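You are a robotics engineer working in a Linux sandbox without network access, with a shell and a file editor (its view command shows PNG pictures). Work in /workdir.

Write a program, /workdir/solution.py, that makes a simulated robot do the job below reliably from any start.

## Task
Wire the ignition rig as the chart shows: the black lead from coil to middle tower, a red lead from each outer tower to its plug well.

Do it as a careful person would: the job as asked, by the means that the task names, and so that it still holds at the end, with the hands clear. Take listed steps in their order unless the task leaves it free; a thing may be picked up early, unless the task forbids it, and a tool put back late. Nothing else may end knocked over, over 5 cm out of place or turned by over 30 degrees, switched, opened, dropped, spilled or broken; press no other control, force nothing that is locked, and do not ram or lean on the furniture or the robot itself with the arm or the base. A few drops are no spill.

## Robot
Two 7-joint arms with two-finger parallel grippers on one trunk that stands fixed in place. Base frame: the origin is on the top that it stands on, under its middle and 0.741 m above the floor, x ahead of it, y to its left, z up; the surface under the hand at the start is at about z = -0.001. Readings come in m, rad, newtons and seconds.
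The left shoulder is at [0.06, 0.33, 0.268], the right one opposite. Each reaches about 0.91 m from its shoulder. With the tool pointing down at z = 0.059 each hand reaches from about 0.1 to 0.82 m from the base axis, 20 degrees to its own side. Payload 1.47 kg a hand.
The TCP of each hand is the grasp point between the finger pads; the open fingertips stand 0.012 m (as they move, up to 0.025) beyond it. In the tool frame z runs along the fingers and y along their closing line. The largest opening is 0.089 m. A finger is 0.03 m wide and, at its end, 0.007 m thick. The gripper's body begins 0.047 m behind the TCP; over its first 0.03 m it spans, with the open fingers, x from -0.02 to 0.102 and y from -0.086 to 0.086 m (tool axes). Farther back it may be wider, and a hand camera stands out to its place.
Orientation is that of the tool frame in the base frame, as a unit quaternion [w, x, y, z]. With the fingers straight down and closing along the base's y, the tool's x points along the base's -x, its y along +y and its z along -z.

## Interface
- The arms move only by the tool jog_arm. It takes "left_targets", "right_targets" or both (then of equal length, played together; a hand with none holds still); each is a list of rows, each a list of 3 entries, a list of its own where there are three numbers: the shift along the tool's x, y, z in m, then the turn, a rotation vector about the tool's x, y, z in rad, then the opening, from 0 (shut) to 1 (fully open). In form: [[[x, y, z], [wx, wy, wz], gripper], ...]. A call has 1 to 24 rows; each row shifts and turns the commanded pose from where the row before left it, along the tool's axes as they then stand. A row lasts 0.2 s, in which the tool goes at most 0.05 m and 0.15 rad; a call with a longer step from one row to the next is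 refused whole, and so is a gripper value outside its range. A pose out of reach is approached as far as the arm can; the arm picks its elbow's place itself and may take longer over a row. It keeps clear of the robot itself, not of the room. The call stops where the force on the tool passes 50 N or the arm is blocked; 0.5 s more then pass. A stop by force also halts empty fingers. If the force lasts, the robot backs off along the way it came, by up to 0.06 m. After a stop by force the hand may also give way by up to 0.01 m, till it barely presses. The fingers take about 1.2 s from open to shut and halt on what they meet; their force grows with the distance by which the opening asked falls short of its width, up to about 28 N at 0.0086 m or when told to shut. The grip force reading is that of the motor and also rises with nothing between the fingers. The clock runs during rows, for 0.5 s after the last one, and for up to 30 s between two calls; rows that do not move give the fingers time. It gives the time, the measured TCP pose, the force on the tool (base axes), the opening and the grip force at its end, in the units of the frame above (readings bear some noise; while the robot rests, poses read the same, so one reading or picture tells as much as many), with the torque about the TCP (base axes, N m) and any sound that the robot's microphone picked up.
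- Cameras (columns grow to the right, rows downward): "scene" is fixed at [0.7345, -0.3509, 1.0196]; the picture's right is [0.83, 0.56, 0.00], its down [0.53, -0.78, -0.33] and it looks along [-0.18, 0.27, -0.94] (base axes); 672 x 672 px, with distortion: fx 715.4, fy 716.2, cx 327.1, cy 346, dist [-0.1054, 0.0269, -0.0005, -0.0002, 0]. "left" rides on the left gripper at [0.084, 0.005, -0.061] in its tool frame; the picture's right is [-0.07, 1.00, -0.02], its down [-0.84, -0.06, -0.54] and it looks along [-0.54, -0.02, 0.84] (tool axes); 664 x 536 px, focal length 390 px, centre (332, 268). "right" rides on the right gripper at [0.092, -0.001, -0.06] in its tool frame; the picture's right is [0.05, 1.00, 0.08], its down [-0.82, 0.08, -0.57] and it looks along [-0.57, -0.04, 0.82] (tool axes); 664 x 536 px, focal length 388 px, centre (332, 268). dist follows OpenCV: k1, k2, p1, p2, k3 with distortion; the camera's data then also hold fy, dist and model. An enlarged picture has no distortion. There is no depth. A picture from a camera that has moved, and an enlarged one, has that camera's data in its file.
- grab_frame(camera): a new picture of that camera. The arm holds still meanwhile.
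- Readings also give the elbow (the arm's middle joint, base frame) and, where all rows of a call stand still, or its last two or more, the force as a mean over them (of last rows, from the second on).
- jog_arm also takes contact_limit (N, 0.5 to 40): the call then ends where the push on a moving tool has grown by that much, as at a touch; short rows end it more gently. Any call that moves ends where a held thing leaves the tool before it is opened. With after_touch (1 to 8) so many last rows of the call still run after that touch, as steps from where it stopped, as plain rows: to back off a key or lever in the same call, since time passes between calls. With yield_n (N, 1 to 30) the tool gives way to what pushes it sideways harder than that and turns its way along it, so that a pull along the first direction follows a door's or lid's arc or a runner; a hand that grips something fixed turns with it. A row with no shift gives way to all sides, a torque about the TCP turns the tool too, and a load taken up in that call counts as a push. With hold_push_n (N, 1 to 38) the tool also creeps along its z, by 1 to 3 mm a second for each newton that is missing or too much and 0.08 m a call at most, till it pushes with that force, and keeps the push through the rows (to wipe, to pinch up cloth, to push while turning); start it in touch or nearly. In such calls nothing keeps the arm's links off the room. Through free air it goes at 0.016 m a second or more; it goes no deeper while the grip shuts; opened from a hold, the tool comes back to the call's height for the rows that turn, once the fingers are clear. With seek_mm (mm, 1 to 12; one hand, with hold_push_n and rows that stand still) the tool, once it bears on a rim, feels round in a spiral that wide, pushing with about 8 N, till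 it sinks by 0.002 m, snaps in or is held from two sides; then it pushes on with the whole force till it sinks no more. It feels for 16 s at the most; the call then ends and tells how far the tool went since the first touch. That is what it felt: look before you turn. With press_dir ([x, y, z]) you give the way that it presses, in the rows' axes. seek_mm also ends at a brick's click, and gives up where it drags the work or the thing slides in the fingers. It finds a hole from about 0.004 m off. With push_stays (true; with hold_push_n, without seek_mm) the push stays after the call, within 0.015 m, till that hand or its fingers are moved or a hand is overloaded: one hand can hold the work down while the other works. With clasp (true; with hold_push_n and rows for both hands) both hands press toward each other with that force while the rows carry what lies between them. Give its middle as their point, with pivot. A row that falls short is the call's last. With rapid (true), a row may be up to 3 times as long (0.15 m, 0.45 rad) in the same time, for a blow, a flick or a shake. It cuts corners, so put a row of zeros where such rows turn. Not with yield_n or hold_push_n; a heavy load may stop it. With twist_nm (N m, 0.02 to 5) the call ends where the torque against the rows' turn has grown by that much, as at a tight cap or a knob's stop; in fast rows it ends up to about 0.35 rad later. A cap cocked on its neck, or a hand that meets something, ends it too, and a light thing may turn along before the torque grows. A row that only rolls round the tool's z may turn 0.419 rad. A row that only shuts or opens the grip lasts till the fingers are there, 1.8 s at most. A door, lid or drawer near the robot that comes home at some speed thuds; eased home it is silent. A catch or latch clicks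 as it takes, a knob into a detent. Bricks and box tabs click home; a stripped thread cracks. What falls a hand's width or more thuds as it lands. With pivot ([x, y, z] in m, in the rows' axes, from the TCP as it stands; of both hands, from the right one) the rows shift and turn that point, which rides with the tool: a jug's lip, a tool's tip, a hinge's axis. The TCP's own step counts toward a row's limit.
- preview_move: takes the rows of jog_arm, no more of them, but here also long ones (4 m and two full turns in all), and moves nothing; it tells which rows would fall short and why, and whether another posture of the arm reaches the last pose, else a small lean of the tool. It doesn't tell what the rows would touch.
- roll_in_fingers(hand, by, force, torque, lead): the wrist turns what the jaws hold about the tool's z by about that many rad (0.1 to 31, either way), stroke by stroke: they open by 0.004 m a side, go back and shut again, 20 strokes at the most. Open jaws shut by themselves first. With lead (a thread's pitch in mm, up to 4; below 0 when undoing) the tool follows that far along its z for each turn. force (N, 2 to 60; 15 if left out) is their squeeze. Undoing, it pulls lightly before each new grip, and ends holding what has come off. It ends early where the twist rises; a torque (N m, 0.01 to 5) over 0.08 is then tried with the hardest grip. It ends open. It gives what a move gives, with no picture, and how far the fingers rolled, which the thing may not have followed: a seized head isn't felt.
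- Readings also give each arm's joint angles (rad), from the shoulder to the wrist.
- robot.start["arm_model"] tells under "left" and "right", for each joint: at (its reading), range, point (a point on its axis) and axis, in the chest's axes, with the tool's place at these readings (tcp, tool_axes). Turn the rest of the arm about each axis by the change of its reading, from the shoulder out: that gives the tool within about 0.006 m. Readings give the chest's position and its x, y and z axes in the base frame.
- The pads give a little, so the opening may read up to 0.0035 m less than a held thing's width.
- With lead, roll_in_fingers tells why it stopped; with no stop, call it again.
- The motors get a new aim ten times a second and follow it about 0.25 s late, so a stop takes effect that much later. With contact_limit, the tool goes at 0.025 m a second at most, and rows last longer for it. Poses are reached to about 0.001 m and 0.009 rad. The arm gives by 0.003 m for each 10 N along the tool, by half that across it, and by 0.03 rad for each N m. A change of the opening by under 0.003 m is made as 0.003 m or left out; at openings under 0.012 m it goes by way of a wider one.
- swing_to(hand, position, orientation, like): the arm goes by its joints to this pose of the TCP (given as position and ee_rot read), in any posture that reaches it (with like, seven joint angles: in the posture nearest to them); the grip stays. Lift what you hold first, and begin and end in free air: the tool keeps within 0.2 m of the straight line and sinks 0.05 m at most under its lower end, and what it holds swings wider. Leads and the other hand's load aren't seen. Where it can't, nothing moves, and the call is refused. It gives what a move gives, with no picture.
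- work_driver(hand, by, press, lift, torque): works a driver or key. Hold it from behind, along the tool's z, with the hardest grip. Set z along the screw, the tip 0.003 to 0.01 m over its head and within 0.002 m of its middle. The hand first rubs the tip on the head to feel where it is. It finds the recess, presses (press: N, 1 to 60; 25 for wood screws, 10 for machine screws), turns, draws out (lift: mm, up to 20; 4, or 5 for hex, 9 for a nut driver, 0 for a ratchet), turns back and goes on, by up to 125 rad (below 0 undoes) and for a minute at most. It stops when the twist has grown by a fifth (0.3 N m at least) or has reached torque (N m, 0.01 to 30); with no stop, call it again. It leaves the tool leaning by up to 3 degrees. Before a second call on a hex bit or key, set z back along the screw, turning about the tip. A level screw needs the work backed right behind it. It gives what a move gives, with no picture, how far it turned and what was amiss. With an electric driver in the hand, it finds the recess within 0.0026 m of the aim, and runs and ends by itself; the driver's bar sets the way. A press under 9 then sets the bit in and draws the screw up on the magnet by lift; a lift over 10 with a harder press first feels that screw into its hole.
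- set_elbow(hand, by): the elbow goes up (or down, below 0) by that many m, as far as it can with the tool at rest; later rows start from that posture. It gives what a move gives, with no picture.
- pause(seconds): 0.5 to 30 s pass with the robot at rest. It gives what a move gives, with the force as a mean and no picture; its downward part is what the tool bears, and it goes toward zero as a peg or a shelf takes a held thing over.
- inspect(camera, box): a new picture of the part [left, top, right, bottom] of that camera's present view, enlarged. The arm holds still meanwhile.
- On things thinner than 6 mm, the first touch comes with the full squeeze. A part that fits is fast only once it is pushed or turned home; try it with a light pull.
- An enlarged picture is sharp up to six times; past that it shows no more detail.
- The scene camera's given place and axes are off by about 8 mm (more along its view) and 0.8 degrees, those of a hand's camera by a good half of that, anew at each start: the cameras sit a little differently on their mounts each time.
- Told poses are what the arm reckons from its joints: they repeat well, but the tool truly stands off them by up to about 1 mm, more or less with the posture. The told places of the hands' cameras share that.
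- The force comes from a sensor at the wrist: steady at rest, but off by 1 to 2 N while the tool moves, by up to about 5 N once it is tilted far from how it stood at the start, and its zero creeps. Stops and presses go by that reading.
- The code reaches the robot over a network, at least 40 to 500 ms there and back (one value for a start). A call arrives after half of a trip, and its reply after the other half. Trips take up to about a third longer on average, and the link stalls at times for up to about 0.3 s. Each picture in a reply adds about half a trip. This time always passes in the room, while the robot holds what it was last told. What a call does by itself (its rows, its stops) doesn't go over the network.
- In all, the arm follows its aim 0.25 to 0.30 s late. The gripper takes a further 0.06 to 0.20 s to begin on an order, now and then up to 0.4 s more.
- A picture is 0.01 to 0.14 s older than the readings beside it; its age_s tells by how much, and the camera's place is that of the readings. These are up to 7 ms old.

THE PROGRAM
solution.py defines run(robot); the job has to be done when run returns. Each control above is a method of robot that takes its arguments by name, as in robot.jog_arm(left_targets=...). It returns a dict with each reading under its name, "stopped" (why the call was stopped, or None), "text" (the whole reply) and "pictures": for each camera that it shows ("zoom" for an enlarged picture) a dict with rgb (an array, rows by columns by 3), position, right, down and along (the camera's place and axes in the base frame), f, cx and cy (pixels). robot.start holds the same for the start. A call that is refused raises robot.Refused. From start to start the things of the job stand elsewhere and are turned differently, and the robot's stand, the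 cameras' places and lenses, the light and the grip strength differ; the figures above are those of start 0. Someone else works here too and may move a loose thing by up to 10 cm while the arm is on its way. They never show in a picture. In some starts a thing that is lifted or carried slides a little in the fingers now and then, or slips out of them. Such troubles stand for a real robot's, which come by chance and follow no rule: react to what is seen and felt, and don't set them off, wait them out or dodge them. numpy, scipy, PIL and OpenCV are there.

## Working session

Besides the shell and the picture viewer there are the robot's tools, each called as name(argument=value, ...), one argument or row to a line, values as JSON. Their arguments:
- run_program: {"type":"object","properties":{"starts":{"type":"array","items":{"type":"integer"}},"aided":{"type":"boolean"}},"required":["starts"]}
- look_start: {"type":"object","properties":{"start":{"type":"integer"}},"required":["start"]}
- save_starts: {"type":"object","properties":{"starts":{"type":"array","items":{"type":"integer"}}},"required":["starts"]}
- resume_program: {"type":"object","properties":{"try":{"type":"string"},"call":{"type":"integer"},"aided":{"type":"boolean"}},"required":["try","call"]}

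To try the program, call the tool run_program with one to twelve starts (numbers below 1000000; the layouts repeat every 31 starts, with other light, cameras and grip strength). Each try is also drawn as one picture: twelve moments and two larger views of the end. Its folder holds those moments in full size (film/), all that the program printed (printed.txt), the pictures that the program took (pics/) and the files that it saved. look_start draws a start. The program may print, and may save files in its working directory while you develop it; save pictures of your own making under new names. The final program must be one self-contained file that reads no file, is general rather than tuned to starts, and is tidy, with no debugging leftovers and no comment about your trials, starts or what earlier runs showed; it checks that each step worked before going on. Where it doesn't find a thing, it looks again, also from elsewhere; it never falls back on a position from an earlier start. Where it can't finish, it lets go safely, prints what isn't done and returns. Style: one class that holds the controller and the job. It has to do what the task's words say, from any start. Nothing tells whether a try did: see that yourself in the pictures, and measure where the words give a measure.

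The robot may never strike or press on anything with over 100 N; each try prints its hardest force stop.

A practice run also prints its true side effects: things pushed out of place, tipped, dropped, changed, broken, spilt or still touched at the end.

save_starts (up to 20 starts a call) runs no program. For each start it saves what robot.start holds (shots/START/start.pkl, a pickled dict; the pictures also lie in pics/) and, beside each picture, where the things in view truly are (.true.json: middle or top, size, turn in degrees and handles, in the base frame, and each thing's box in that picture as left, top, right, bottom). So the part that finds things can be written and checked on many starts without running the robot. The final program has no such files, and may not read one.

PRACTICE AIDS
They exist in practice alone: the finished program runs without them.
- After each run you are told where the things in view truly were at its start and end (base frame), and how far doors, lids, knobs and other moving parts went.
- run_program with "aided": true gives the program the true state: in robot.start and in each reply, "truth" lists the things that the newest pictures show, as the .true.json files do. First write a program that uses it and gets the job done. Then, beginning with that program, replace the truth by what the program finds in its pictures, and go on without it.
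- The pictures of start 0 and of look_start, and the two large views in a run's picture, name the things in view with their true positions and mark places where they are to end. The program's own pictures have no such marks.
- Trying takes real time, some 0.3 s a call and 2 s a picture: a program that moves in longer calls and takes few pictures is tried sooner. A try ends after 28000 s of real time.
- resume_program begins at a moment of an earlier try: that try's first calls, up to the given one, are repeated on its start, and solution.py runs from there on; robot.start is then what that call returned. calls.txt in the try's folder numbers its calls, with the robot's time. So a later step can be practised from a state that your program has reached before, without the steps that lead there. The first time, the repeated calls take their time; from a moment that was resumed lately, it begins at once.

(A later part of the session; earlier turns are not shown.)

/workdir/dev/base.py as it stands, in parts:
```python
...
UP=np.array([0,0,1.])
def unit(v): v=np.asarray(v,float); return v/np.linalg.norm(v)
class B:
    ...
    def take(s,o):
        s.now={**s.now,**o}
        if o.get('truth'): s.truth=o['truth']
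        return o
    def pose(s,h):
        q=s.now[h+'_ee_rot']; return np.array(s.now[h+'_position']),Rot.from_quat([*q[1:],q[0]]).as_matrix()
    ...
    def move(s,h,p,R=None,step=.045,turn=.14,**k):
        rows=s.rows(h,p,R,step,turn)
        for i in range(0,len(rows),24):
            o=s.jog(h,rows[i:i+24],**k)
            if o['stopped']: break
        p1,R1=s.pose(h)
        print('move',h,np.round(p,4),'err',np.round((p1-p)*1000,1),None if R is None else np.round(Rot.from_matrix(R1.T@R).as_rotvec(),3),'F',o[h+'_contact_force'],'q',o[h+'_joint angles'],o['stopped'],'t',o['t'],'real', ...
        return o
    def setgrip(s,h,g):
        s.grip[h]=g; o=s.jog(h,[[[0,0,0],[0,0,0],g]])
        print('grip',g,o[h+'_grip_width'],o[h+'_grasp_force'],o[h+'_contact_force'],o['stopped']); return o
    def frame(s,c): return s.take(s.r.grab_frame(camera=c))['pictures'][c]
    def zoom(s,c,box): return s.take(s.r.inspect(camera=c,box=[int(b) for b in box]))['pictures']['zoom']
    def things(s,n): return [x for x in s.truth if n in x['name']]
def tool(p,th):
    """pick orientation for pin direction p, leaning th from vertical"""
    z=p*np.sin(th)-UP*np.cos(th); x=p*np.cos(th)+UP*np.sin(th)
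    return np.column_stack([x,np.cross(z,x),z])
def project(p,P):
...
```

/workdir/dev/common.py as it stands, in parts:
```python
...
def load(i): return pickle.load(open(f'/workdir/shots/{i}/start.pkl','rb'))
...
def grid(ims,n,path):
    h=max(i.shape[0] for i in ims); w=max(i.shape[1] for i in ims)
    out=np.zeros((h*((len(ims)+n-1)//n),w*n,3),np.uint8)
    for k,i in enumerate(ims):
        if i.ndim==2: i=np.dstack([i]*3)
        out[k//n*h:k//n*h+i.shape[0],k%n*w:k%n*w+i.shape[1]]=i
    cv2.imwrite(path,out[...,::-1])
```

```bash
cd /workdir; ls -R runs/004_start1; cat runs/004_start1/calls.txt | cut -c1-200; head -30 runs/004_start1/printed.txt; cat > dev/show.py <<'EOF'
import sys; sys.path.insert(0,'/workdir/dev')
from common import *
n=int(sys.argv[1]); sc=float(sys.argv[2]); ims=[]
for f in sys.argv[3:]:
    im=cv2.imread(f)[...,::-1].copy(); im=cv2.resize(im,None,fx=sc,fy=sc,interpolation=cv2.INTER_AREA if sc<1 else cv2.INTER_CUBIC)
    cv2.putText(im,os.path.basename(f)[:-4],(3,14),0,.45,(0,255,0),1); ims.append(im)
grid(ims,n,'/workdir/view/m.png')
EOF
python3 dev/show.py 3 1 $(ls runs/004_start1/pics/*.png | grep -v 000_ | head -3)
```

```text
runs/004_start1:
calls.txt
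film
film.png
pics
printed.txt
solution.py

runs/004_start1/film:
00_0s.png
01_0s.png
02_0s.png
03_6s.png
04_6s.png
05_6s.png
06_6s.png
07_6s.png
08_6s.png
09_9s.png
10_9s.png
11_9s.png

runs/004_start1/pics:
000_left.json
000_left.png
000_right.json
000_right.png
000_scene.json
000_scene.png
003_right.json
003_right.png
006_right.json
006_right.png
008_right.json
008_right.png
009_zoom.json
009_zoom.png
011_right.json
011_right.png
1 2.4 s jog_arm
2 3.9 s jog_arm
3 4.1 s grab_frame
4 5.8 s jog_arm
5 6.0 s grab_frame
6 7.0 s jog_arm
7 7.2 s grab_frame
8 7.5 s inspect
9 8.7 s jog_arm
10 8.9 s grab_frame
['Refused', 'start']
move left [0.3  0.3  0.35] err [-0.7 -0.4 -0.4] None F [0.2, -0.1, -0.2] q [0.387, -0.82, -0.155, 2.346, -0.112, 1.607, -2.864] None t 2.4 real 2
t: 2.4
left_position: [0.2993, 0.2996, 0.3496]
left_ee_rot: [0.001, 0.0, 1.0, -0.001]
left_contact_force: [0.2, -0.1, -0.2]
left_moment: [0.01, 0.02, 0.0]
left_grip_width: 0.0888
left_grasp_force: 0.0
left_joint angles: [0.387, -0.82, -0.155, 2.346, -0.112, 1.607, -2.864]
left_elbow: [-0.1029, 0.405, 0.506]
right_position: [0.5497, -0.3301, 0.2455]
right_ee_rot: [0.001, 0.001, 1.0, 0.0]
right_contact_force: [0.0, 0.0, -0.2]
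right_moment: [0.01, 0.0, 0.0]
right_grip_width: 0.0888
right_grasp_force: 0.0
right_joint angles: [1.812, -0.635, -1.51, 1.887, -0.653, 1.353, -2.662]
right_elbow: [0.152, -0.484, 0.5061]
left joints allow a turn about the tool's z of: [1.92, -6.283]
chest position: [0.0001, -0.0, 0.268]
chest axes: [[1.0, 0.0001, 0.0], [-0.0001, 1.0, 0.0], [0.0, 0.0, 1.0]] dict_keys(['stopped', 'text', 't', 'left_position', 'left_ee_rot', 'left_contact_force', 'left_moment', 'left_grip_width', 'left_grasp_force', 'left_joint angles', 'left_elbow', 'right_position', 'right_ee_rot', 'right_contact_force', 'right_moment', 'right_grip_width', 'right_grasp_force', 'right_joint angles', 'right_elbow', "left joints allow a turn about the tool's z of", 'chest position', 'chest axes', 'truth', 'pictures']) dict_keys([])
move right [ 0.4593 -0.268   0.191 ] err [-0.7 -0.4 -0.1] [-0.    -0.001  0.004] F [0.9, -0.5, 1.0] q [2.199, -0.733, -1.756, 1.791, -0.485, 1.738, -2.609] None t 3.9 real 4
move right [ 0.6287 -0.2532  0.191 ] err [-7.  -1.7  0.2] [ 0.002  0.001 -0.004] F [1.1, -0.8, 0.5] q [3.079, -1.187, -2.182, 0.421, -0.749, 2.204, -2.894] None t 5.8 real 7
move right [ 0.7781 -0.2401  0.191 ] err [-1.569e+02 -1.430e+01  1.000e-01] [-0.001  0.001 -0.003] F [1.0, -0.2, 0.9] q [3.081, -1.185, -2.182, 0.424, -0.749, 2.204, -2.894] None t 7.0 real 9
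move right [ 0.7278 -0.124   0.061 ] err [-104.2 -126.8  126.3] [ 0.001  0.012 -0.004] F [1.0, -0.5, 0.9] q [3.042, -1.169, -2.154, 0.503, -0.745, 2.164, -2.862] None t 8.7 real 11
Traceback (most recent call last):
```

View /workdir/view/m.png

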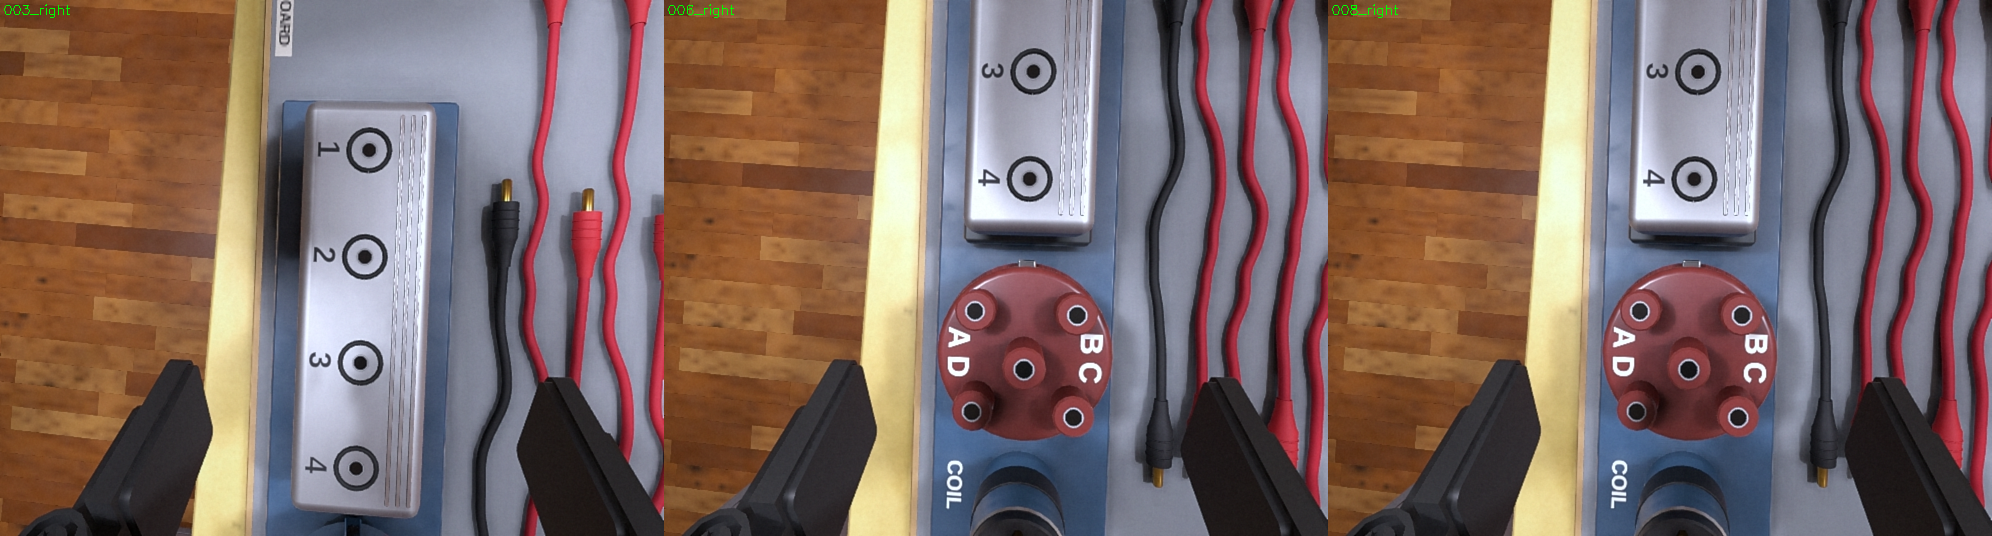

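```bash
cd /workdir; cat >> dev/base.py <<'EOF'
class Kin:
    def __init__(s,start,h):
        m=start['arm_model'][h]; c=np.array(start['chest position'])
        s.at=np.array(m['at']); s.lo,s.hi=np.array(m['range']).T
        s.pt=np.array(m['point'])+c; s.ax=np.array([unit(a) for a in m['axis']])
        s.tcp=np.array(m['tcp'])+c; s.R=Rot.from_matrix(np.array(m['tool_axes']).T).as_matrix()
        s.K=np.array([[[0,-a[2],a[1]],[a[2],0,-a[0]],[-a[1],a[0],0]] for a in s.ax])
    def fk(s,q):
        q=np.atleast_2d(q); n=len(q); R=np.tile(np.eye(3),(n,1,1)); t=np.zeros((n,3)); P=[];A=[]
        for j in range(7):
            P.append(R@s.pt[j]+t); A.append(R@s.ax[j]); d=(q[:,j]-s.at[j])[:,None,None]
            R=R@(np.eye(3)+np.sin(d)*s.K[j]+(1-np.cos(d))*(s.K[j]@s.K[j])); t=P[-1]-R@s.pt[j]
        return R@s.tcp+t,R@s.R,np.stack(P,1),np.stack(A,1)
    def ik(s,p,R,q,it=60,margin=.12):
        q=np.atleast_2d(q).astype(float).copy()
        for i in range(it):
            p1,R1,P,A=s.fk(q)
            e=np.hstack([p-p1,.3*Rot.from_matrix(R@R1.transpose(0,2,1)).as_rotvec()])
            J=np.concatenate([np.cross(A,p1[:,None]-P),.3*A],2)
            dq=(J@np.linalg.solve(J.transpose(0,2,1)@J+1e-4*np.eye(6),e[...,None]))[...,0]
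            q=np.clip(q+dq/np.maximum(1,np.abs(dq).max(1,keepdims=True)/.4),s.lo+margin,s.hi-margin)
        return q,np.linalg.norm(e,axis=1)
    def best(s,p,R,q0,w=.15):
        rng=np.random.default_rng(0)
        q,e=s.ik(p,R,np.vstack([q0,rng.uniform(s.lo,s.hi,(200,7))]))
        q=q[e<1e-3]
        if not len(q): return None
        P=s.fk(q)[2]
        cost=-6*P[:,3,2]+(np.maximum(0,.9-np.minimum(q-s.lo,s.hi-q))**2).sum(1)*2+w*np.abs(q-q0).sum(1)*.3+.3*np.abs(q[:,4])
        return q[np.argmin(cost)]
def swing(s,h,p,R,like=None):
    if not hasattr(s,'kin'): s.kin={k:Kin(s.r.start,k) for k in('left','right')}
    if like is None: like=s.kin[h].best(np.array(p),R,np.array(s.now[h+'_joint angles']))
    q=Rot.from_matrix(R).as_quat()
    o=s.take(s.r.swing_to(hand=h,position=[float(x) for x in p],orientation=[float(q[3]),*map(float,q[:3])],like=[float(x) for x in like]))
    print('swing',np.round(p,3),np.round(like,2),'->',o[h+'_joint angles'],np.round((s.pose(h)[0]-p)*1000,1),o['stopped'],o['t'],'real',round(time.time()-s.t0))
    return o
B.swing=swing
def zoomat(s,c,P,size):
    p=s.r.start['pictures']['scene'] if c=='scene' else s.frame(c)
    H,W=p['rgb'].shape[:2]; q=project(p,P); r=size/2*p['f']/np.linalg.norm(P-p['position'])
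    r=min(r,H/2-1); q=np.clip(q,r,np.array([W,H])-r)
    return s.zoom(c,[q[0]-r,q[1]-r,q[0]+r,q[1]+r])
B.zoomat=zoomat
EOF
cat dev/base.py > solution.py; cat >> solution.py <<'EOF'
def run(robot):
    b=B(robot); h='right'
    rig=b.things('ignition rig')[0]
    y=np.radians(4.7); u=np.array([np.cos(y),np.sin(y),0]); n=np.cross(UP,u)
    c=np.array(rig['centre']); c[2]=rig['foot_top_z'][0]
    W=lambda a,b_,z: c+u*a+n*b_+UP*z
    o=b.move('left',[.3,.3,.35])
    R=tool(u,np.radians(30))
    b.swing(h,W(-.1,0,.25),R)
    for a in (-.28,-.12,0,.1,.2):
        b.move(h,W(a-.05,0,.15),R); p=b.frame(h)
    b.move(h,W(.1,.12,.15),R)
    bt=[x for x in robot.start['truth'] if x['name']=='black lead boot'][1]; P=np.array(bt['centre']); y=np.radians(1); d=np.array([np.cos(y),np.sin(y),0])
    b.move(h,P-d*.09+UP*.04,R)
    z=b.zoomat(h,P,.08); print({k:v for k,v in z.items() if k!='rgb'},z['rgb'].shape)
    o=robot.preview_move(right_targets=[[[0,0,-.1],[0,0,0],1],[[0,0,0],[0,0,2.],1],[[0,0,0],[0,0,2.],1],[[0,0,.8],[0,0,0],1]]); print(o)
    th=np.radians(55); R=tool(d,th)
    b.setgrip(h,.32)
    # touch the free board to find the finger corner
    b.move(h,W(.27,.08,.06),R); b.setgrip(h,.19)
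    b.move(h,W(.27,.08,.03),R)
    b.move(h,W(.27,.08,.005),R,step=.0012,contact_limit=3)
    b.zoomat('scene',b.pose(h)[0],.2); b.frame(h)
    b.move(h,W(.27,.08,.03),R); b.setgrip(h,.32)
    b.move(h,W(.27,.08,.005),R,step=.0012,contact_limit=3)
    zt=b.pose(h)[0][2]
    b.move(h,W(.27,.08,.06),R)
    G=P-d*.012; G[2]=zt+.003
    b.move(h,G+UP*.03,R); b.frame(h)
    b.move(h,G,R,step=.005,contact_limit=5); b.frame(h)
    b.setgrip(h,0); b.frame(h); print(b.things('black')); b.zoomat('scene',b.pose(h)[0],.2)
    b.move(h,G+UP*.1-u*.02,R,step=.02); b.frame(h); print(b.things('black'),b.things('coil')); b.zoomat('scene',b.pose(h)[0],.5)
    b.move(h,G+UP*.2-u*.04,R,step=.02); b.zoomat('scene',b.pose(h)[0],.5); print(b.things('black'),b.things('coil'))
EOF
```

```text
(no output)
```

run_program(
  starts=[1],
  aided=true,
)

```text
start 1: the program ran to its end; ended at 46 s after 40 calls; force stops 0; side effects: none; picture: runs/005_start1/film.png
truly, at the start (base frame, m): coil lead middle [0.531, -0.166, 0.005]; black lead boot middle [0.371, -0.178, 0.009], turned 97.0 degrees; black lead boot middle [0.69, -0.153, 0.009], turned -89.0 degrees; red plug lead middle [0.444, -0.145, 0.005]; red lead boot middle [0.205, -0.165, 0.009], turned -92.0 degrees; red lead boot middle [0.683, -0.126, 0.009], turned -97.0 degrees; red plug lead middle [0.611, -0.105, 0.005]; red lead boot middle [0.372, -0.124, 0.009], turned -105.0 degrees; red lead boot middle [0.851, -0.085, 0.009], turned 112.0 degrees; red plug lead middle [0.44, -0.092, 0.005]; red lead boot middle [0.2, -0.111, 0.009], turned -92.0 degrees; red lead boot middle [0.679, -0.072, 0.009], turned -97.0 degrees; red plug lead middle [0.607, -0.051, 0.005]; red lead boot middle [0.368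, -0.07, 0.009], turned -105.0 degrees; red lead boot middle [0.846, -0.032, 0.009], turned 112.0 degrees; ignition rig middle [0.539, -0.261, 0.057], turned 5.0 degrees
truly, at the end (base frame, m): coil lead middle [0.531, -0.166, 0.005]; black lead boot middle [0.371, -0.178, 0.009], turned 101.0 degrees; black lead boot middle [0.691, -0.153, 0.009], turned -91.0 degrees; red plug lead middle [0.444, -0.145, 0.005]; red lead boot middle [0.205, -0.165, 0.009], turned -96.0 degrees; red lead boot middle [0.683, -0.126, 0.009], turned -110.0 degrees; red plug lead middle [0.611, -0.105, 0.005]; red lead boot middle [0.372, -0.124, 0.009], turned -103.0 degrees; red lead boot middle [0.851, -0.086, 0.009], turned 101.0 degrees; red plug lead middle [0.44, -0.092, 0.005]; red lead boot middle [0.201, -0.111, 0.009], turned -96.0 degrees; red lead boot middle [0.679, -0.072, 0.009], turned -106.0 degrees; red plug lead middle [0.607, -0.051, 0.005]; red lead boot middle [0.368, -0.07, 0.009], turned -103.0 degrees; red lead boot middle [0.846, -0.032, 0.009], turned 101.0 degrees; ignition rig middle [0.539, -0.261, 0.057], turned 5.0 degrees
.51, -2.613, 0.904, 1.346] stopped in row 11 (right hand): the arm was blocked (hand on something outside); the commanded pose is now the measured one t 34.8 real 48
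move right [ 0.8015 -0.1591  0.061 ] err [-0.5 -0.3 -1.3] [ 0.002 -0.     0.001] F [-1.2, 0.7, 1.7] q [2.508, -1.614, -1.738, 1.56, -2.546, 0.944, 1.311] None t 35.9 real 50
move right [ 0.678  -0.1532  0.0648] err [-0.3  0.3  0.8] [ 0.003 -0.     0.002] F [-1.8, 2.1, 3.0] q [2.271, -1.517, -1.763, 2.096, -2.608, 1.166, 1.522] None t 37.2 real 52
move right [ 0.678  -0.1532  0.0348] err [ 0.1  0.2 30.6] [0.002 0.001 0.004] F [-1.1, 1.3, 1.8] q [2.274, -1.515, -1.763, 2.093, -2.604, 1.168, 1.522] stopped in row 3 (right hand): the force on the tool changed by as much as was asked; the commanded pose now lies on the row's line, as far along as the tool got t 38.8 real 55
grip 0 0.0 22.9 [-1.4, 1.1, 1.4] None
[{'name': 'black lead boot', 'centre': [0.371, -0.178, 0.009], 'size': [0.017, 0.017, 0.056], 'yaw': 101.0, 'tilt': 90, 'foot_top_z': [0.001, 0.018]}, {'name': 'black lead boot', 'centre': [0.691, -0.153, 0.009], 'size': [0.017, 0.017, 0.056], 'yaw': -91.0, 'tilt': 90, 'foot_top_z': [0.001, 0.018]}]
move right [ 0.6581 -0.1548  0.1348] err [-0.3 -0.5  0.2] [-0.003 -0.    -0.003] F [-1.5, 1.4, 1.3] q [2.197, -1.428, -1.623, 2.204, -2.454, 1.222, 1.485] None t 43.2 real 64
[{'name': 'black lead boot', 'centre': [0.371, -0.178, 0.009], 'size': [0.017, 0.017, 0.056], 'yaw': 101.0, 'tilt': 90, 'foot_top_z': [0.001, 0.018]}, {'name': 'black lead boot', 'centre': [0.691, -0.153, 0.009], 'size': [0.017, 0.017, 0.056], 'yaw': -91.0, 'tilt': 90, 'foot_top_z': [0.001, 0.018]}] [{'name': 'coil lead', 'centre': [0.531, -0.166, 0.005], 'corners': [[0.661, -0.155, 0.009], [0.401, -0.176, 0.009], [0.401, -0.176, 0.009], [0.661, -0.155, 0.009]], 'top_z': 0.009}]
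move right [ 0.6381 -0.1565  0.2348] err [-0.2 -0.3 -0.4] [-0.003 -0.    -0.003] F [-1.7, 1.1, 1.1] q [2.142, -1.349, -1.388, 2.25, -2.222, 1.309, 1.388] None t 45.7 real 68
[{'name': 'black lead boot', 'centre': [0.371, -0.178, 0.009], 'size': [0.017, 0.017, 0.056], 'yaw': 101.0, 'tilt': 90, 'foot_top_z': [0.001, 0.018]}, {'name': 'black lead boot', 'centre': [0.691, -0.153, 0.009], 'size': [0.017, 0.017, 0.056], 'yaw': -91.0, 'tilt': 90, 'foot_top_z': [0.001, 0.018]}] [{'name': 'coil lead', 'centre': [0.531, -0.166, 0.005], 'corners': [[0.661, -0.155, 0.009], [0.401, -0.176, 0.009], [0.401, -0.176, 0.009], [0.661, -0.155, 0.009]], 'top_z': 0.009}]
```

```bash
cd /workdir; ls runs/005_start1/pics/*.png | xargs -n1 basename | tr '\n' ' '; head -28 runs/005_start1/printed.txt | cut -c1-900; python3 dev/show.py 3 .8 $(ls runs/005_start1/pics/*zoom.png | head -3)
```

```text
000_left.png 000_right.png 000_scene.png 005_right.png 007_right.png 010_right.png 012_right.png 014_right.png 018_right.png 019_zoom.png 028_zoom.png 029_right.png 036_right.png 038_right.png 041_right.png 042_zoom.png 044_right.png 045_zoom.png 047_zoom.png move left [0.3  0.3  0.35] err [0.3 0.2 1. ] None F [0.0, 0.0, -0.3] q [0.386, -0.815, -0.154, 2.34, -0.113, 1.611, -2.868] None t 3.0 real 3
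swing [ 0.439 -0.269  0.251] [ 0.11 -0.67  0.06  2.76 -0.01  0.53  0.1 ] -> [0.117, -0.672, 0.061, 2.763, -0.016, 0.525, 0.101] [-0.3  0.2  0. ] None 7.0 real 7
move right [ 0.2101 -0.288   0.151 ] err [76.3  7.2 34.2] [-0.001  0.004  0.   ] F [-0.5, 0.7, 0.4] q [1.173, -2.021, -0.665, 3.161, -1.126, 1.735, 0.962] None t 9.4 real 10
move right [ 0.3696 -0.2749  0.151 ] err [-0.6 -1.  -0.9] [ 0.004  0.008 -0.002] F [-0.9, 0.5, 0.5] q [1.223, -1.616, -1.121, 3.009, -1.574, 1.407, 1.04] None t 11.1 real 12
move right [ 0.4892 -0.2651  0.151 ] err [0.3 1.1 1.2] [ 0.    -0.007 -0.003] F [-1.1, 0.5, 0.2] q [1.613, -1.468, -1.306, 2.625, -1.751, 1.346, 1.082] None t 12.8 real 14
move right [ 0.5888 -0.2569  0.151 ] err [-0.1  0.6 -0.1] [ 0.004 -0.001  0.006] F [-0.9, 0.9, 0.2] q [1.883, -1.436, -1.403, 2.285, -1.799, 1.316, 1.004] None t 14.4 real 16
move right [ 0.6885 -0.2487  0.151 ] err [ 0.6 -0.7 -0.1] [-0.002  0.001  0.002] F [-0.9, 0.6, 0.4] q [2.14, -1.447, -1.468, 1.906, -1.815, 1.276, 0.878] None t 16.2 real 19
move right [ 0.6288 -0.1332  0.151 ] err [-0.5 -0.4  0.5] [ 0.002 -0.001 -0.001] F [-1.1, 1.0, 0.3] q [2.306, -1.375, -1.464, 2.026, -1.829, 1.358, 1.171] None t 17.8 real 21
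move right [ 0.6    -0.1546  0.049 ] err [-1.6  3.  -0.3] [-0.001 -0.001  0.001] F [-2.8, 3.7, 1.7] q [2.215, -1.48, -1.656, 2.171, -2.046, 1.26, 1.265] None t 19.3 real 23
{'position': array([ 0.6406, -0.1431,  0.1479]), 'right': array([ 0.1041, -0.9916, -0.0771]), 'down': array([-0.9945, -0.1049,  0.0067]), 'along': array([-0.0146,  0.0759, -0.997 ]), 'f': 988.3, 'cx': 148.4, 'cy': 624.1, 'age_s': 0.045} (536, 664, 3)
{'stopped': None, 'text': 'right hand would fall short: row 3, 4 (row 3: joint 1, 7 at its end (1 is at the shoulder); short by 0.002 m and 1.815 rad; no clear posture reaches the last pose from here)', 'right hand would fall short': 'row 3, 4 (row 3: joint 1, 7 at its end (1 is at the shoulder); short by 0.002 m and 1.815 rad; no clear posture reaches the last pose from here)', 'truth': [{'name': 'coil lead', 'centre': [0.531, -0.166, 0.005], 'corners': [[0.661, -0.155, 0.009], [0.401, -0.176, 0.009], [0.401, -0.176, 0.009], [0.661, -0.155, 0.009]], 'top_z': 0.009}, {'name': 'black lead boot', 'centre': [0.371, -0.178, 0.009], 'size': [0.017, 0.017, 0.056], 'yaw': 98.0, 'tilt': 90, 'foot_top_z': [0.001, 0.018]}, {'name': 'black lead boot', 'centre': [0.69, -0.153, 0.009], 'size': [0.017, 0.017, 0.056], 'yaw': -91.0, 'tilt': 90, 'foot_top_z': [0.001, 0.018]}, {'name': 'red plug lead', 'c
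grip 0.32 0.0288 0.1 [-0.6, 0.4, 0.7] None
move right [ 0.8015 -0.1591  0.061 ] err [-0.  -1.1  0.2] [0.004 0.006 0.001] F [-1.2, 0.9, 1.5] q [2.508, -1.613, -1.735, 1.56, -2.539, 0.951, 1.306] None t 23.9 real 31
grip 0.19 0.0168 0.1 [-1.2, 1.1, 1.2] None
move right [ 0.8015 -0.1591  0.031 ] err [ 0.1 -0.5 -0.2] [-0.003 -0.003  0.001] F [-1.8, 1.4, 1.3] q [2.522, -1.658, -1.77, 1.524, -2.602, 0.908, 1.337] None t 26.2 real 34
move right [ 0.8015 -0.1591  0.006 ] err [ 3.7  2.2 27.7] [-0.009 -0.019 -0.004] F [-1.3, 1.4, 1.6] q [2.529, -1.663, -1.766, 1.51, -2.62, 0.895, 1.347] stopped in row 11 (right hand): the arm was blocked (hand on something outside); the commanded pose is now the measured one t 29.1 real 38
move right [ 0.8015 -0.1591  0.031 ] err [-0.3 -0.5 -1.1] [-0.004  0.004  0.003] F [-1.6, 0.9, 1.7] q [2.522, -1.656, -1.77, 1.524, -2.595, 0.908, 1.33] None t 30.8 real 42
grip 0.32 0.0288 0.0 [-1.6, 1.1, 1.6] None
move right [ 0.8015 -0.1591  0.006 ] err [ 3.6  0.2 25.8] [-0.003 -0.009 -0.008] F [-1.6, 1.2, 1.9] q [2.529, -1.663, -1.766, 1.51, -2.613, 0.904, 1.346] stopped in row 11 (right hand): the arm was blocked (hand on something outside); the commanded pose is now the measured one t 34.8 real 48
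move right [ 0.8015 -0.1591  0.061 ] err [-0.5 -0.3 -1.3] [ 0.002 -0.     0.001] F [-1.2, 0.7, 1.7] q [2.508, -1.614, -1.738, 1.56, -2.546, 0.944, 1.311] None t 35.9 real 50
move right [ 0.678  -0.1532  0.0648] err [-0.3  0.3  0.8] [ 0.003 -0.     0.002] F [-1.8, 2.1, 3.0] q [2.271, -1.517, -1.763, 2.096, -2.608, 1.166, 1.522] None t 37.2 real 52
move right [ 0.678  -0.1532  0.0348] err [ 0.1  0.2 30.6] [0.002 0.001 0.004] F [-1.1, 1.3, 1.8] q [2.274, -1.515, -1.763, 2.093, -2.604, 1.168, 1.522] stopped in row 3 (right hand): the force on the tool changed by as much as was asked; the commanded pose now lies on the row's line, as far along as the tool got t 38.8 real 55
grip 0 0.0 22.9 [-1.4, 1.1, 1.4] None
[{'name': 'black lead boot', 'centre': [0.371, -0.178, 0.009], 'size': [0.017, 0.017, 0.056], 'yaw': 101.0, 'tilt': 90, 'foot_top_z': [0.001, 0.018]}, {'name': 'black lead boot', 'centre': [0.691, -0.153, 0.009], 'size': [0.017, 0.017, 0.056], 'yaw': -91.0, 'tilt': 90, 'foot_top_z': [0.001, 0.018]}]
move right [ 0.6581 -0.1548  0.1348] err [-0.3 -0.5  0.2] [-0.003 -0.    -0.003] F [-1.5, 1.4, 1.3] q [2.197, -1.428, -1.623, 2.204, -2.454, 1.222, 1.485] None t 43.2 real 64
[{'name': 'black lead boot', 'centre': [0.371, -0.178, 0.009], 'size': [0.017, 0.017, 0.056], 'yaw': 101.0, 'tilt': 90, 'foot_top_z': [0.001, 0.018]}, {'name': 'black lead boot', 'centre': [0.691, -0.153, 0.009], 'size': [0.017, 0.017, 0.056], 'yaw': -91.0, 'tilt': 90, 'foot_top_z': [0.001, 0.018]}] [{'name': 'coil lead', 'centre': [0.531, -0.166, 0.005], 'corners': [[0.661, -0.155, 0.009], [0.401, -0.176, 0.009], [0.401, -0.176, 0.009], [0.661, -0.155, 0.009]], 'top_z': 0.009}]
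move right [ 0.6381 -0.1565  0.2348] err [-0.2 -0.3 -0.4] [-0.003 -0.    -0.003] F [-1.7, 1.1, 1.1] q [2.142, -1.349, -1.388, 2.25, -2.222, 1.309, 1.388] None t 45.7 real 68
[{'name': 'black lead boot', 'centre': [0.371, -0.178, 0.009], 'size': [0.017, 0.017, 0.056], 'yaw': 101.0, 'tilt': 90, 'foot_top_z': [0.001, 0.018]}, {'name': 'black lead boot', 'centre': [0.691, -0.153, 0.009], 'size': [0.017, 0.017, 0.056], 'yaw': -91.0, 'tilt': 90, 'foot_top_z': [0.001, 0.018]}] [{'name': 'coil lead', 'centre': [0.531, -0.166, 0.005], 'corners': [[0.661, -0.155, 0.009], [0.401, -0.176, 0.009], [0.401, -0.176, 0.009], [0.661, -0.155, 0.009]], 'top_z': 0.009}]
```

View /workdir/view/m.png

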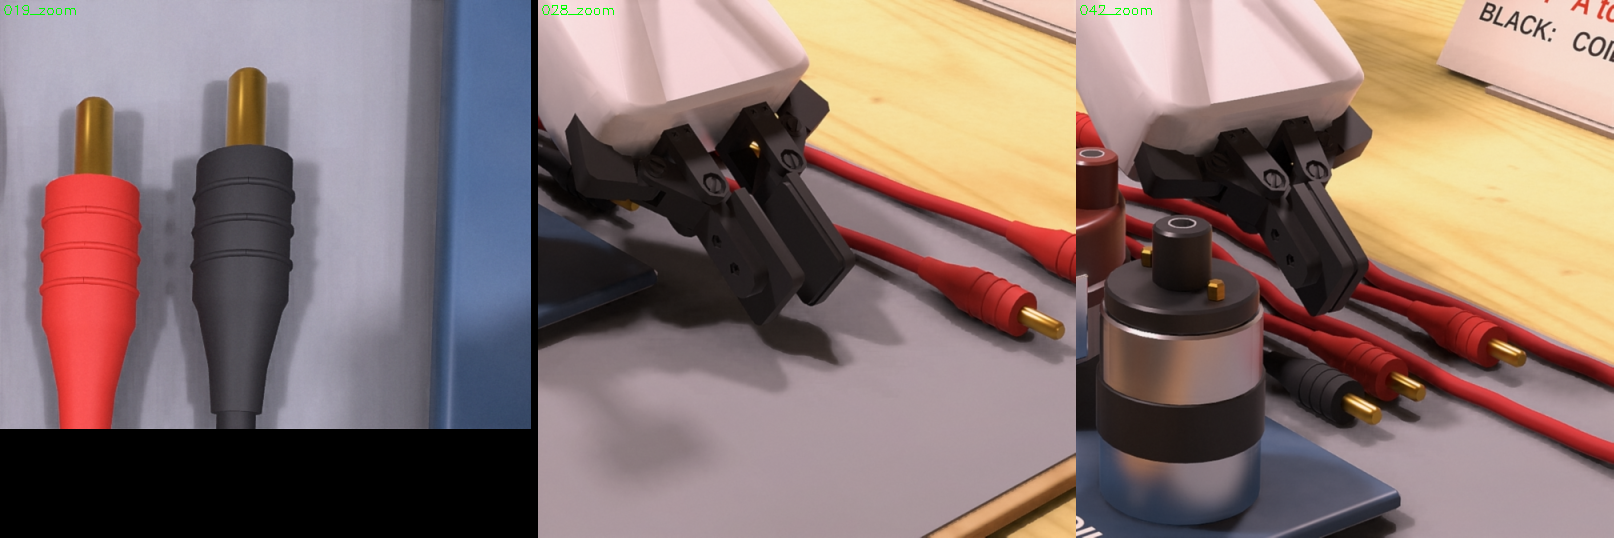

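View /workdir/runs/005_start1/film.png

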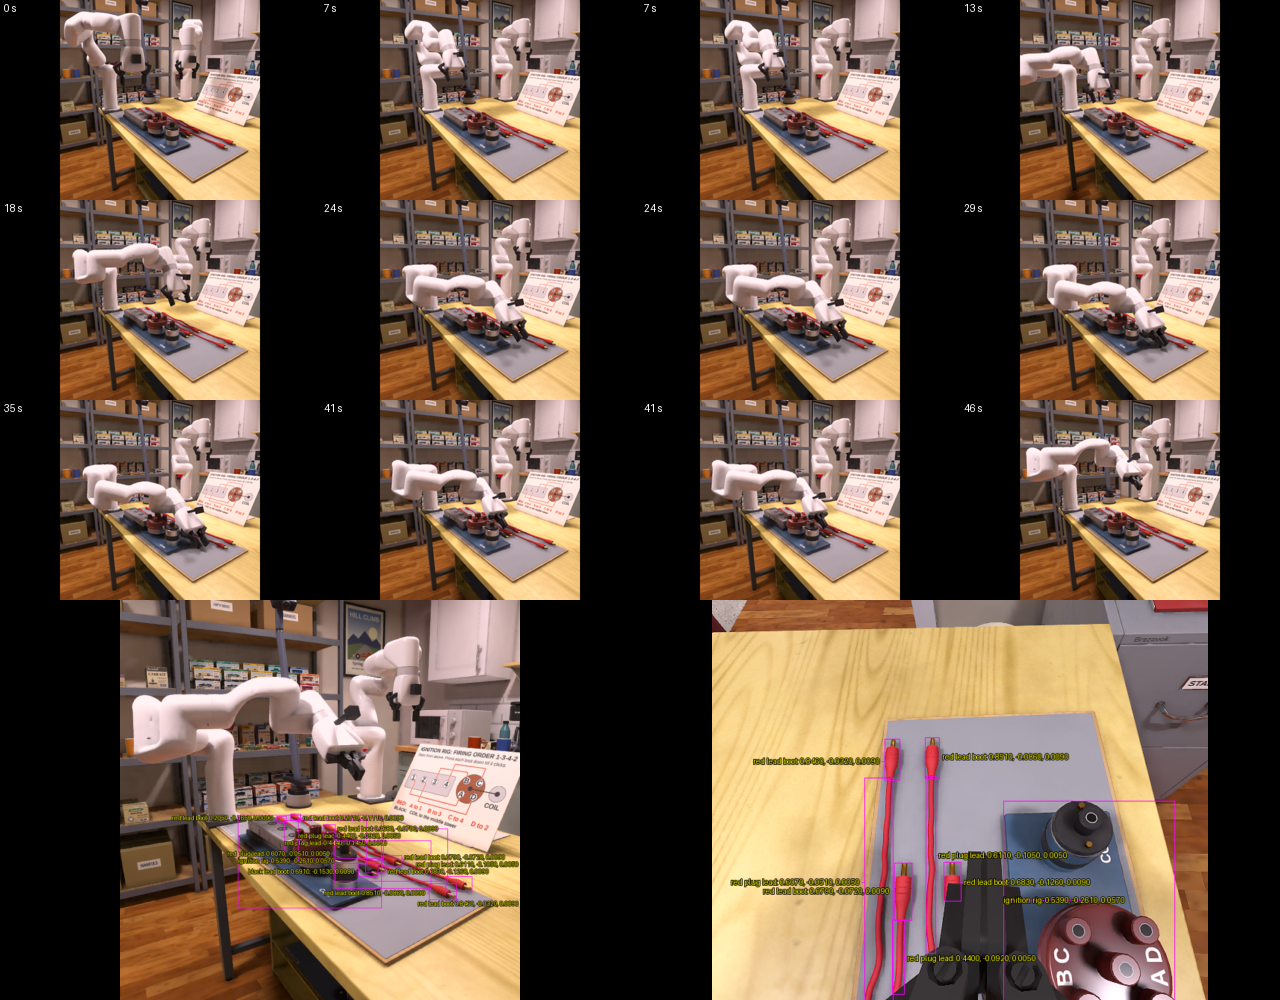

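```bash
cd /workdir/dev; cat >> common.py <<'EOF'
def pic(path):
    path=path.replace('.png','')
    p={k:(np.array(v) if isinstance(v,list) else v) for k,v in json.load(open(path+'.json')).items()}
    p['rgb']=cv2.imread(path+'.png')[...,::-1].copy(); return p
def ray(p,uv):
    d=p['along']+p['right']*(uv[0]-p['cx'])/p['f']+p['down']*(uv[1]-p['cy'])/p.get('fy',p['f']); return d/np.linalg.norm(d)
EOF
python3 -c "
from common import *
ims=[]
for f in ['004_start1/pics/003','004_start1/pics/006','005_start1/pics/007','005_start1/pics/010','005_start1/pics/012','005_start1/pics/014']:
    p=pic('../runs/'+f+'_right'); g=p['rgb'].max(2)
    n,l,st,ce=cv2.connectedComponentsWithStats((g<85).astype(np.uint8),connectivity=4)
    im=p['rgb'].copy(); out=[]
    for k in range(1,n):
        x,y,w,h,a=st[k]
        if 50<a<1200 and .7<w/h<1.4 and a/(w*h)>.68: out.append((*np.round(ce[k],2).tolist(),round(float(2*np.sqrt(a/np.pi)),1))); cv2.circle(im,tuple(ce[k].astype(int)),2,(0,255,0),-1)
    print(f,out); ims.append(im)
grid(ims[2:],2,'../view/m.png')
"
```

```text
004_start1/pics/003 [(368.9, 149.69, 13.5), (364.12, 256.36, 13.4), (360.05, 362.53, 13.1), (355.81, 468.06, 13.3)]
004_start1/pics/006 [(368.94, 70.94, 13.5), (365.12, 178.36, 13.5), (310.51, 310.71, 15.0), (412.85, 314.98, 15.6), (359.55, 369.45, 16.5), (307.54, 411.52, 16.2), (409.04, 417.25, 15.6)]
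005_start1/pics/007 [(367.33, 13.25, 16.1), (363.8, 144.21, 15.8), (360.0, 274.06, 15.4), (356.54, 402.78, 16.5)]
005_start1/pics/010 [(374.37, 10.47, 21.5), (307.9, 91.55, 19.6), (436.43, 91.52, 20.5), (364.46, 278.02, 15.3), (360.85, 405.5, 16.0)]
005_start1/pics/012 [(302.78, 227.27, 19.7), (432.34, 231.13, 20.4), (364.92, 295.82, 21.6), (355.65, 490.11, 16.5)]
005_start1/pics/014 [(363.39, 266.6, 20.6), (291.32, 491.72, 20.3), (419.63, 501.23, 20.6)]
```

View /workdir/view/m.png

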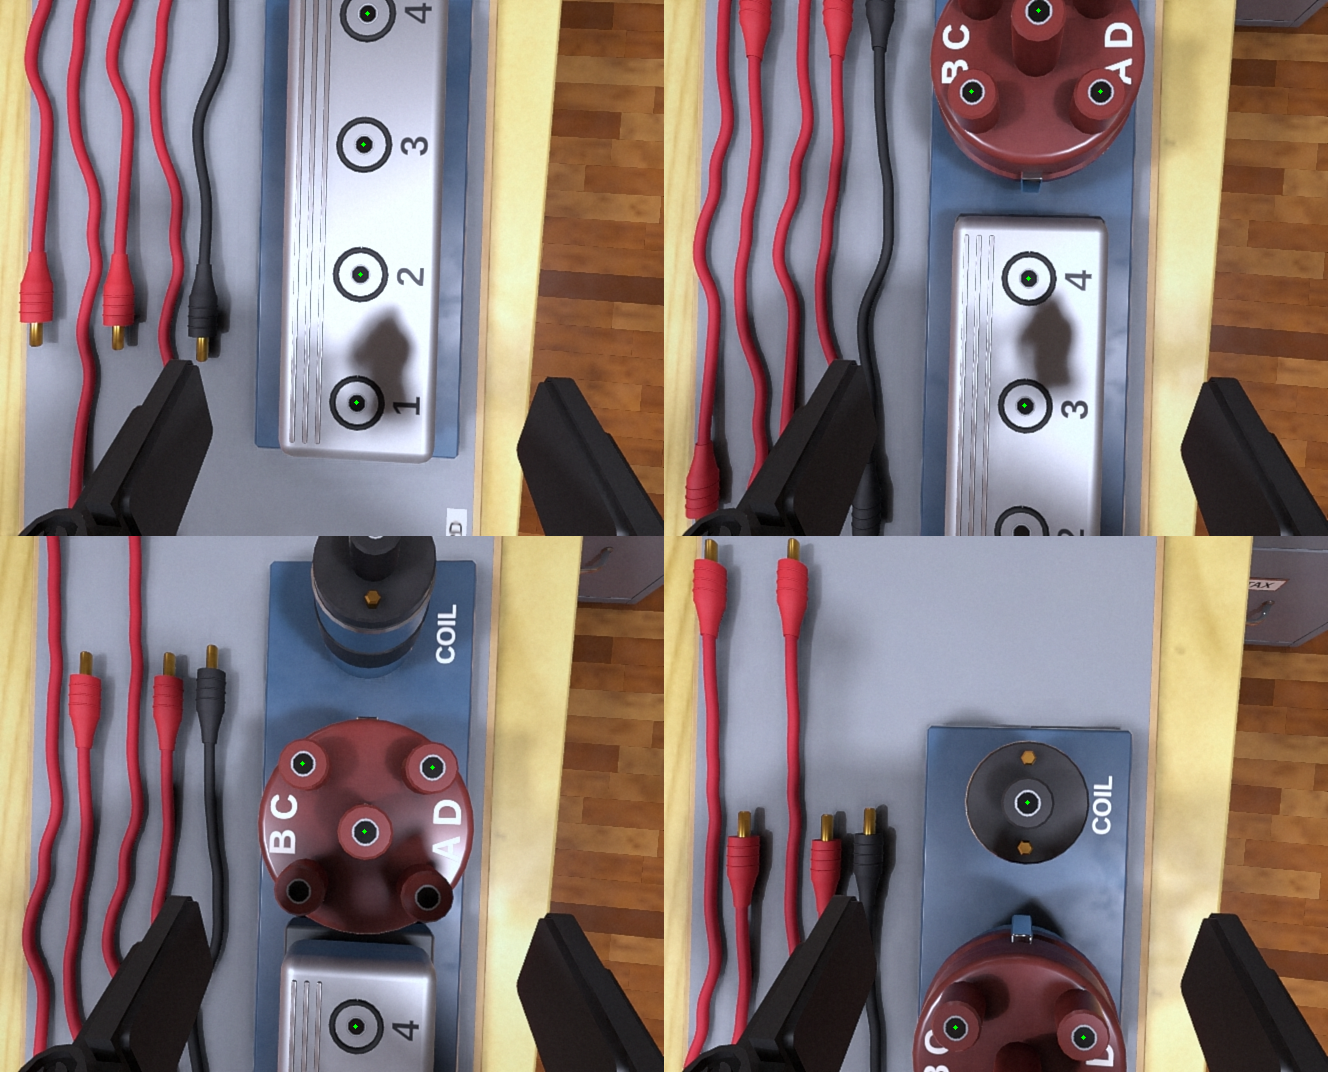

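```bash
cd /workdir/dev; cat > ba0.py <<'EOF'
from common import *
from scipy.optimize import least_squares
from scipy.spatial.transform import Rotation as Rot
O={'004_start1/pics/003':{'1':(368.9, 149.69),'2':(364.12, 256.36),'3':(360.05, 362.53),'4':(355.81, 468.06)},
'004_start1/pics/006':{'3':(368.94, 70.94),'4':(365.12, 178.36),'A':(310.51, 310.71),'B':(412.85, 314.98),'M':(359.55, 369.45),'D':(307.54, 411.52),'C':(409.04, 417.25)},
'005_start1/pics/007':{'4':(367.33, 13.25),'3':(363.8, 144.21),'2':(360.0, 274.06),'1':(356.54, 402.78)},
'005_start1/pics/010':{'M':(374.37, 10.47),'B':(307.9, 91.55),'A':(436.43, 91.52),'4':(364.46, 278.02),'3':(360.85, 405.5)},
'005_start1/pics/012':{'C':(302.78, 227.27),'D':(432.34, 231.13),'M':(364.92, 295.82),'4':(355.65, 490.11)},
'005_start1/pics/014':{'K':(363.39, 266.6),'C':(291.32, 491.72),'D':(419.63, 501.23)}}
N='1234ABCDMK'; P={k:pic('../runs/'+k+'_right') for k in O}
c=np.array([.539,-.261,.001])
def cam(p,x):
    R=np.column_stack([p['right'],p['down'],p['along']]); R2=R@Rot.from_rotvec(x[3:6]).as_matrix()
    return {**p,'position':p['position']+R@x[:3],'right':R2[:,0],'down':R2[:,1],'along':R2[:,2],'f':p['f']*(1+x[6])}
def res(x):
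    X=x[7:].reshape(-1,3); r=[]
    for k,o in O.items():
        for n,uv in o.items(): r+=list(project(cam(P[k],x),X[N.index(n)])-uv)
    return np.r_[r,x[:3]/.005*.2,x[3:6]/.008*.2,x[6]/.0001,(X[9,2]-X[8,2]+.002)*1000]
x0=np.r_[np.zeros(7),np.array([c+[a,0,.08] for a in [-.2,-.13,-.07,0,.07,.07,.1,.1,.09,.2]]).ravel()]
s=least_squares(res,x0,x_scale='jac'); print(np.round(s.x[:7],4),np.round(s.fun,2))
X=s.x[7:].reshape(-1,3); d=X[9]-X[0]; y=np.arctan2(d[1],d[0]); print(np.degrees(y))
Rw=Rot.from_rotvec([0,0,y]).as_matrix()
for n,p in zip(N,(X-c)@Rw): print(n,np.round(p*1000,1))
p=cam(pic('../runs/005_start1/pics/019_zoom'),s.x)
def at(uv,z):
    d=ray(p,np.array(uv)/.8); return p['position']+d*(z-p['position'][2])/d[2]
for uv in [(248,68),(245,152),(240,301),(236,411),(227,110),(266,110),(195,200),(292,200),(211,411),(262,411),(217,422),(255,422)]: print(uv,np.round(at(uv,.0095)*1000,1))
EOF
python3 ba0.py
```

```text
[ 0.0027 -0.0023 -0.0011 -0.0024  0.0069 -0.0068  0.    ] [ 0.03 -0.01  0.04 -0.17 -0.01 -0.16 -0.06 -0.3  -0.03  0.29  0.11  0.37
  0.03  0.01 -0.08 -0.    0.04 -0.23 -0.06  0.1   0.03  0.12  0.23 -0.12
  0.13 -0.17  0.03 -0.14  0.02 -0.01  0.01 -0.09 -0.06 -0.    0.02  0.01
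 -0.21 -0.02 -0.18  0.28 -0.22  0.13 -0.25  0.1   0.01 -0.1  -0.01  0.2
  0.   -0.    0.25 -0.03  0.21 -0.02  0.11 -0.09 -0.04 -0.06  0.17 -0.17
  0.   -0.  ]
4.583595953879185
1 [-189.8    0.5   62.9]
2 [-130.5    0.5   51.6]
3 [-70.2   0.4  61.3]
4 [-10.2   0.4  61.1]
A [ 60.8 -23.7  99.2]
B [60.9 24.4 99.1]
C [108.8  24.3  99.7]
D [108.8 -23.5  99.8]
M [ 84.9   0.3 109.2]
K [194.7   0.5 107.2]
(248, 68) [ 717.9 -150.     9.5]
(245, 152) [ 703.4 -151.1    9.5]
(240, 301) [ 677.6 -153.2    9.5]
(236, 411) [ 658.5 -154.7    9.5]
(227, 110) [ 710.4 -147.2    9.5]
(266, 110) [ 710.9 -153.9    9.5]
(195, 200) [ 694.4 -143.4    9.5]
(292, 200) [ 695.8 -160.1    9.5]
(211, 411) [ 658.1 -150.3    9.5]
(262, 411) [ 659.  -159.1    9.5]
(217, 422) [ 656.3 -151.6    9.5]
(255, 422) [ 656.9 -158.1    9.5]
```

```bash
cd /workdir; cat >> dev/base.py <<'EOF'
def plugpose(hd,th):
    z=hd*np.cos(th)-UP*np.sin(th); x=-hd*np.sin(th)-UP*np.cos(th)
    return np.column_stack([x,np.cross(z,x),z])
def nearboot(s,P):
    return min(s.things('boot'),key=lambda x:np.linalg.norm(np.array(x['centre'])-P))
B.nearboot=nearboot
y=np.radians(4.58); u=np.array([np.cos(y),np.sin(y),0]); n=np.cross(UP,u)
c=np.array([.539,-.2606,.001])
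W=lambda a,b_,z: c+u*a+n*b_+UP*z
EOF
cat dev/base.py > solution.py; cat >> solution.py <<'EOF'
def run(robot):
    b=B(robot); h='right'
    o=b.move('left',[.3,.3,.35])
    P=np.array([.851,-.0857,.009]); d=u
    th=np.radians(50); R=tool(d,th)
    b.swing(h,W(.15,.1,.25),R)
    b.setgrip(h,.19)
    b.move(h,W(.35,.115,.04),R)
    b.move(h,W(.35,.115,.012),R,step=.0012,contact_limit=3)
    z1=b.pose(h)[0][2]
    b.move(h,W(.35,.115,.04),R); b.setgrip(h,.32)
    b.move(h,W(.35,.115,.012),R,step=.0012,contact_limit=3)
    b.move(h,W(.35,.115,.06),R)
    G=P-d*.011; G[2]=z1+.002
    b.move(h,G+UP*.03,R); b.frame(h)
    b.move(h,G,R,step=.005); b.frame(h)
    b.setgrip(h,0); b.frame(h); print(b.nearboot(G)); b.zoomat('scene',b.pose(h)[0],.15)
    b.move(h,G+UP*.1-u*.02,R,step=.02); b.frame(h); print(b.nearboot(b.pose(h)[0])); b.zoomat('scene',b.pose(h)[0],.5)
    b.move(h,W(.2,.1,.22),R,step=.02); b.zoomat('scene',b.pose(h)[0],.5); print(b.nearboot(b.pose(h)[0]))
    b.move(h,W(.16,.06,.22),R@Rot.from_rotvec([0,0,-1.3]).as_matrix(),step=.02); b.zoomat('scene',b.pose(h)[0],.5); print(b.nearboot(b.pose(h)[0]))
    R2=plugpose(unit(n*2+u),th)
    print(Rot.from_matrix(R.T@R2).as_rotvec())
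    b.move(h,W(.109,-.024,.18),R2,step=.02); b.zoomat('scene',b.pose(h)[0],.5); b.frame(h); print(b.nearboot(b.pose(h)[0]))
EOF
```

```text
(no output)
```

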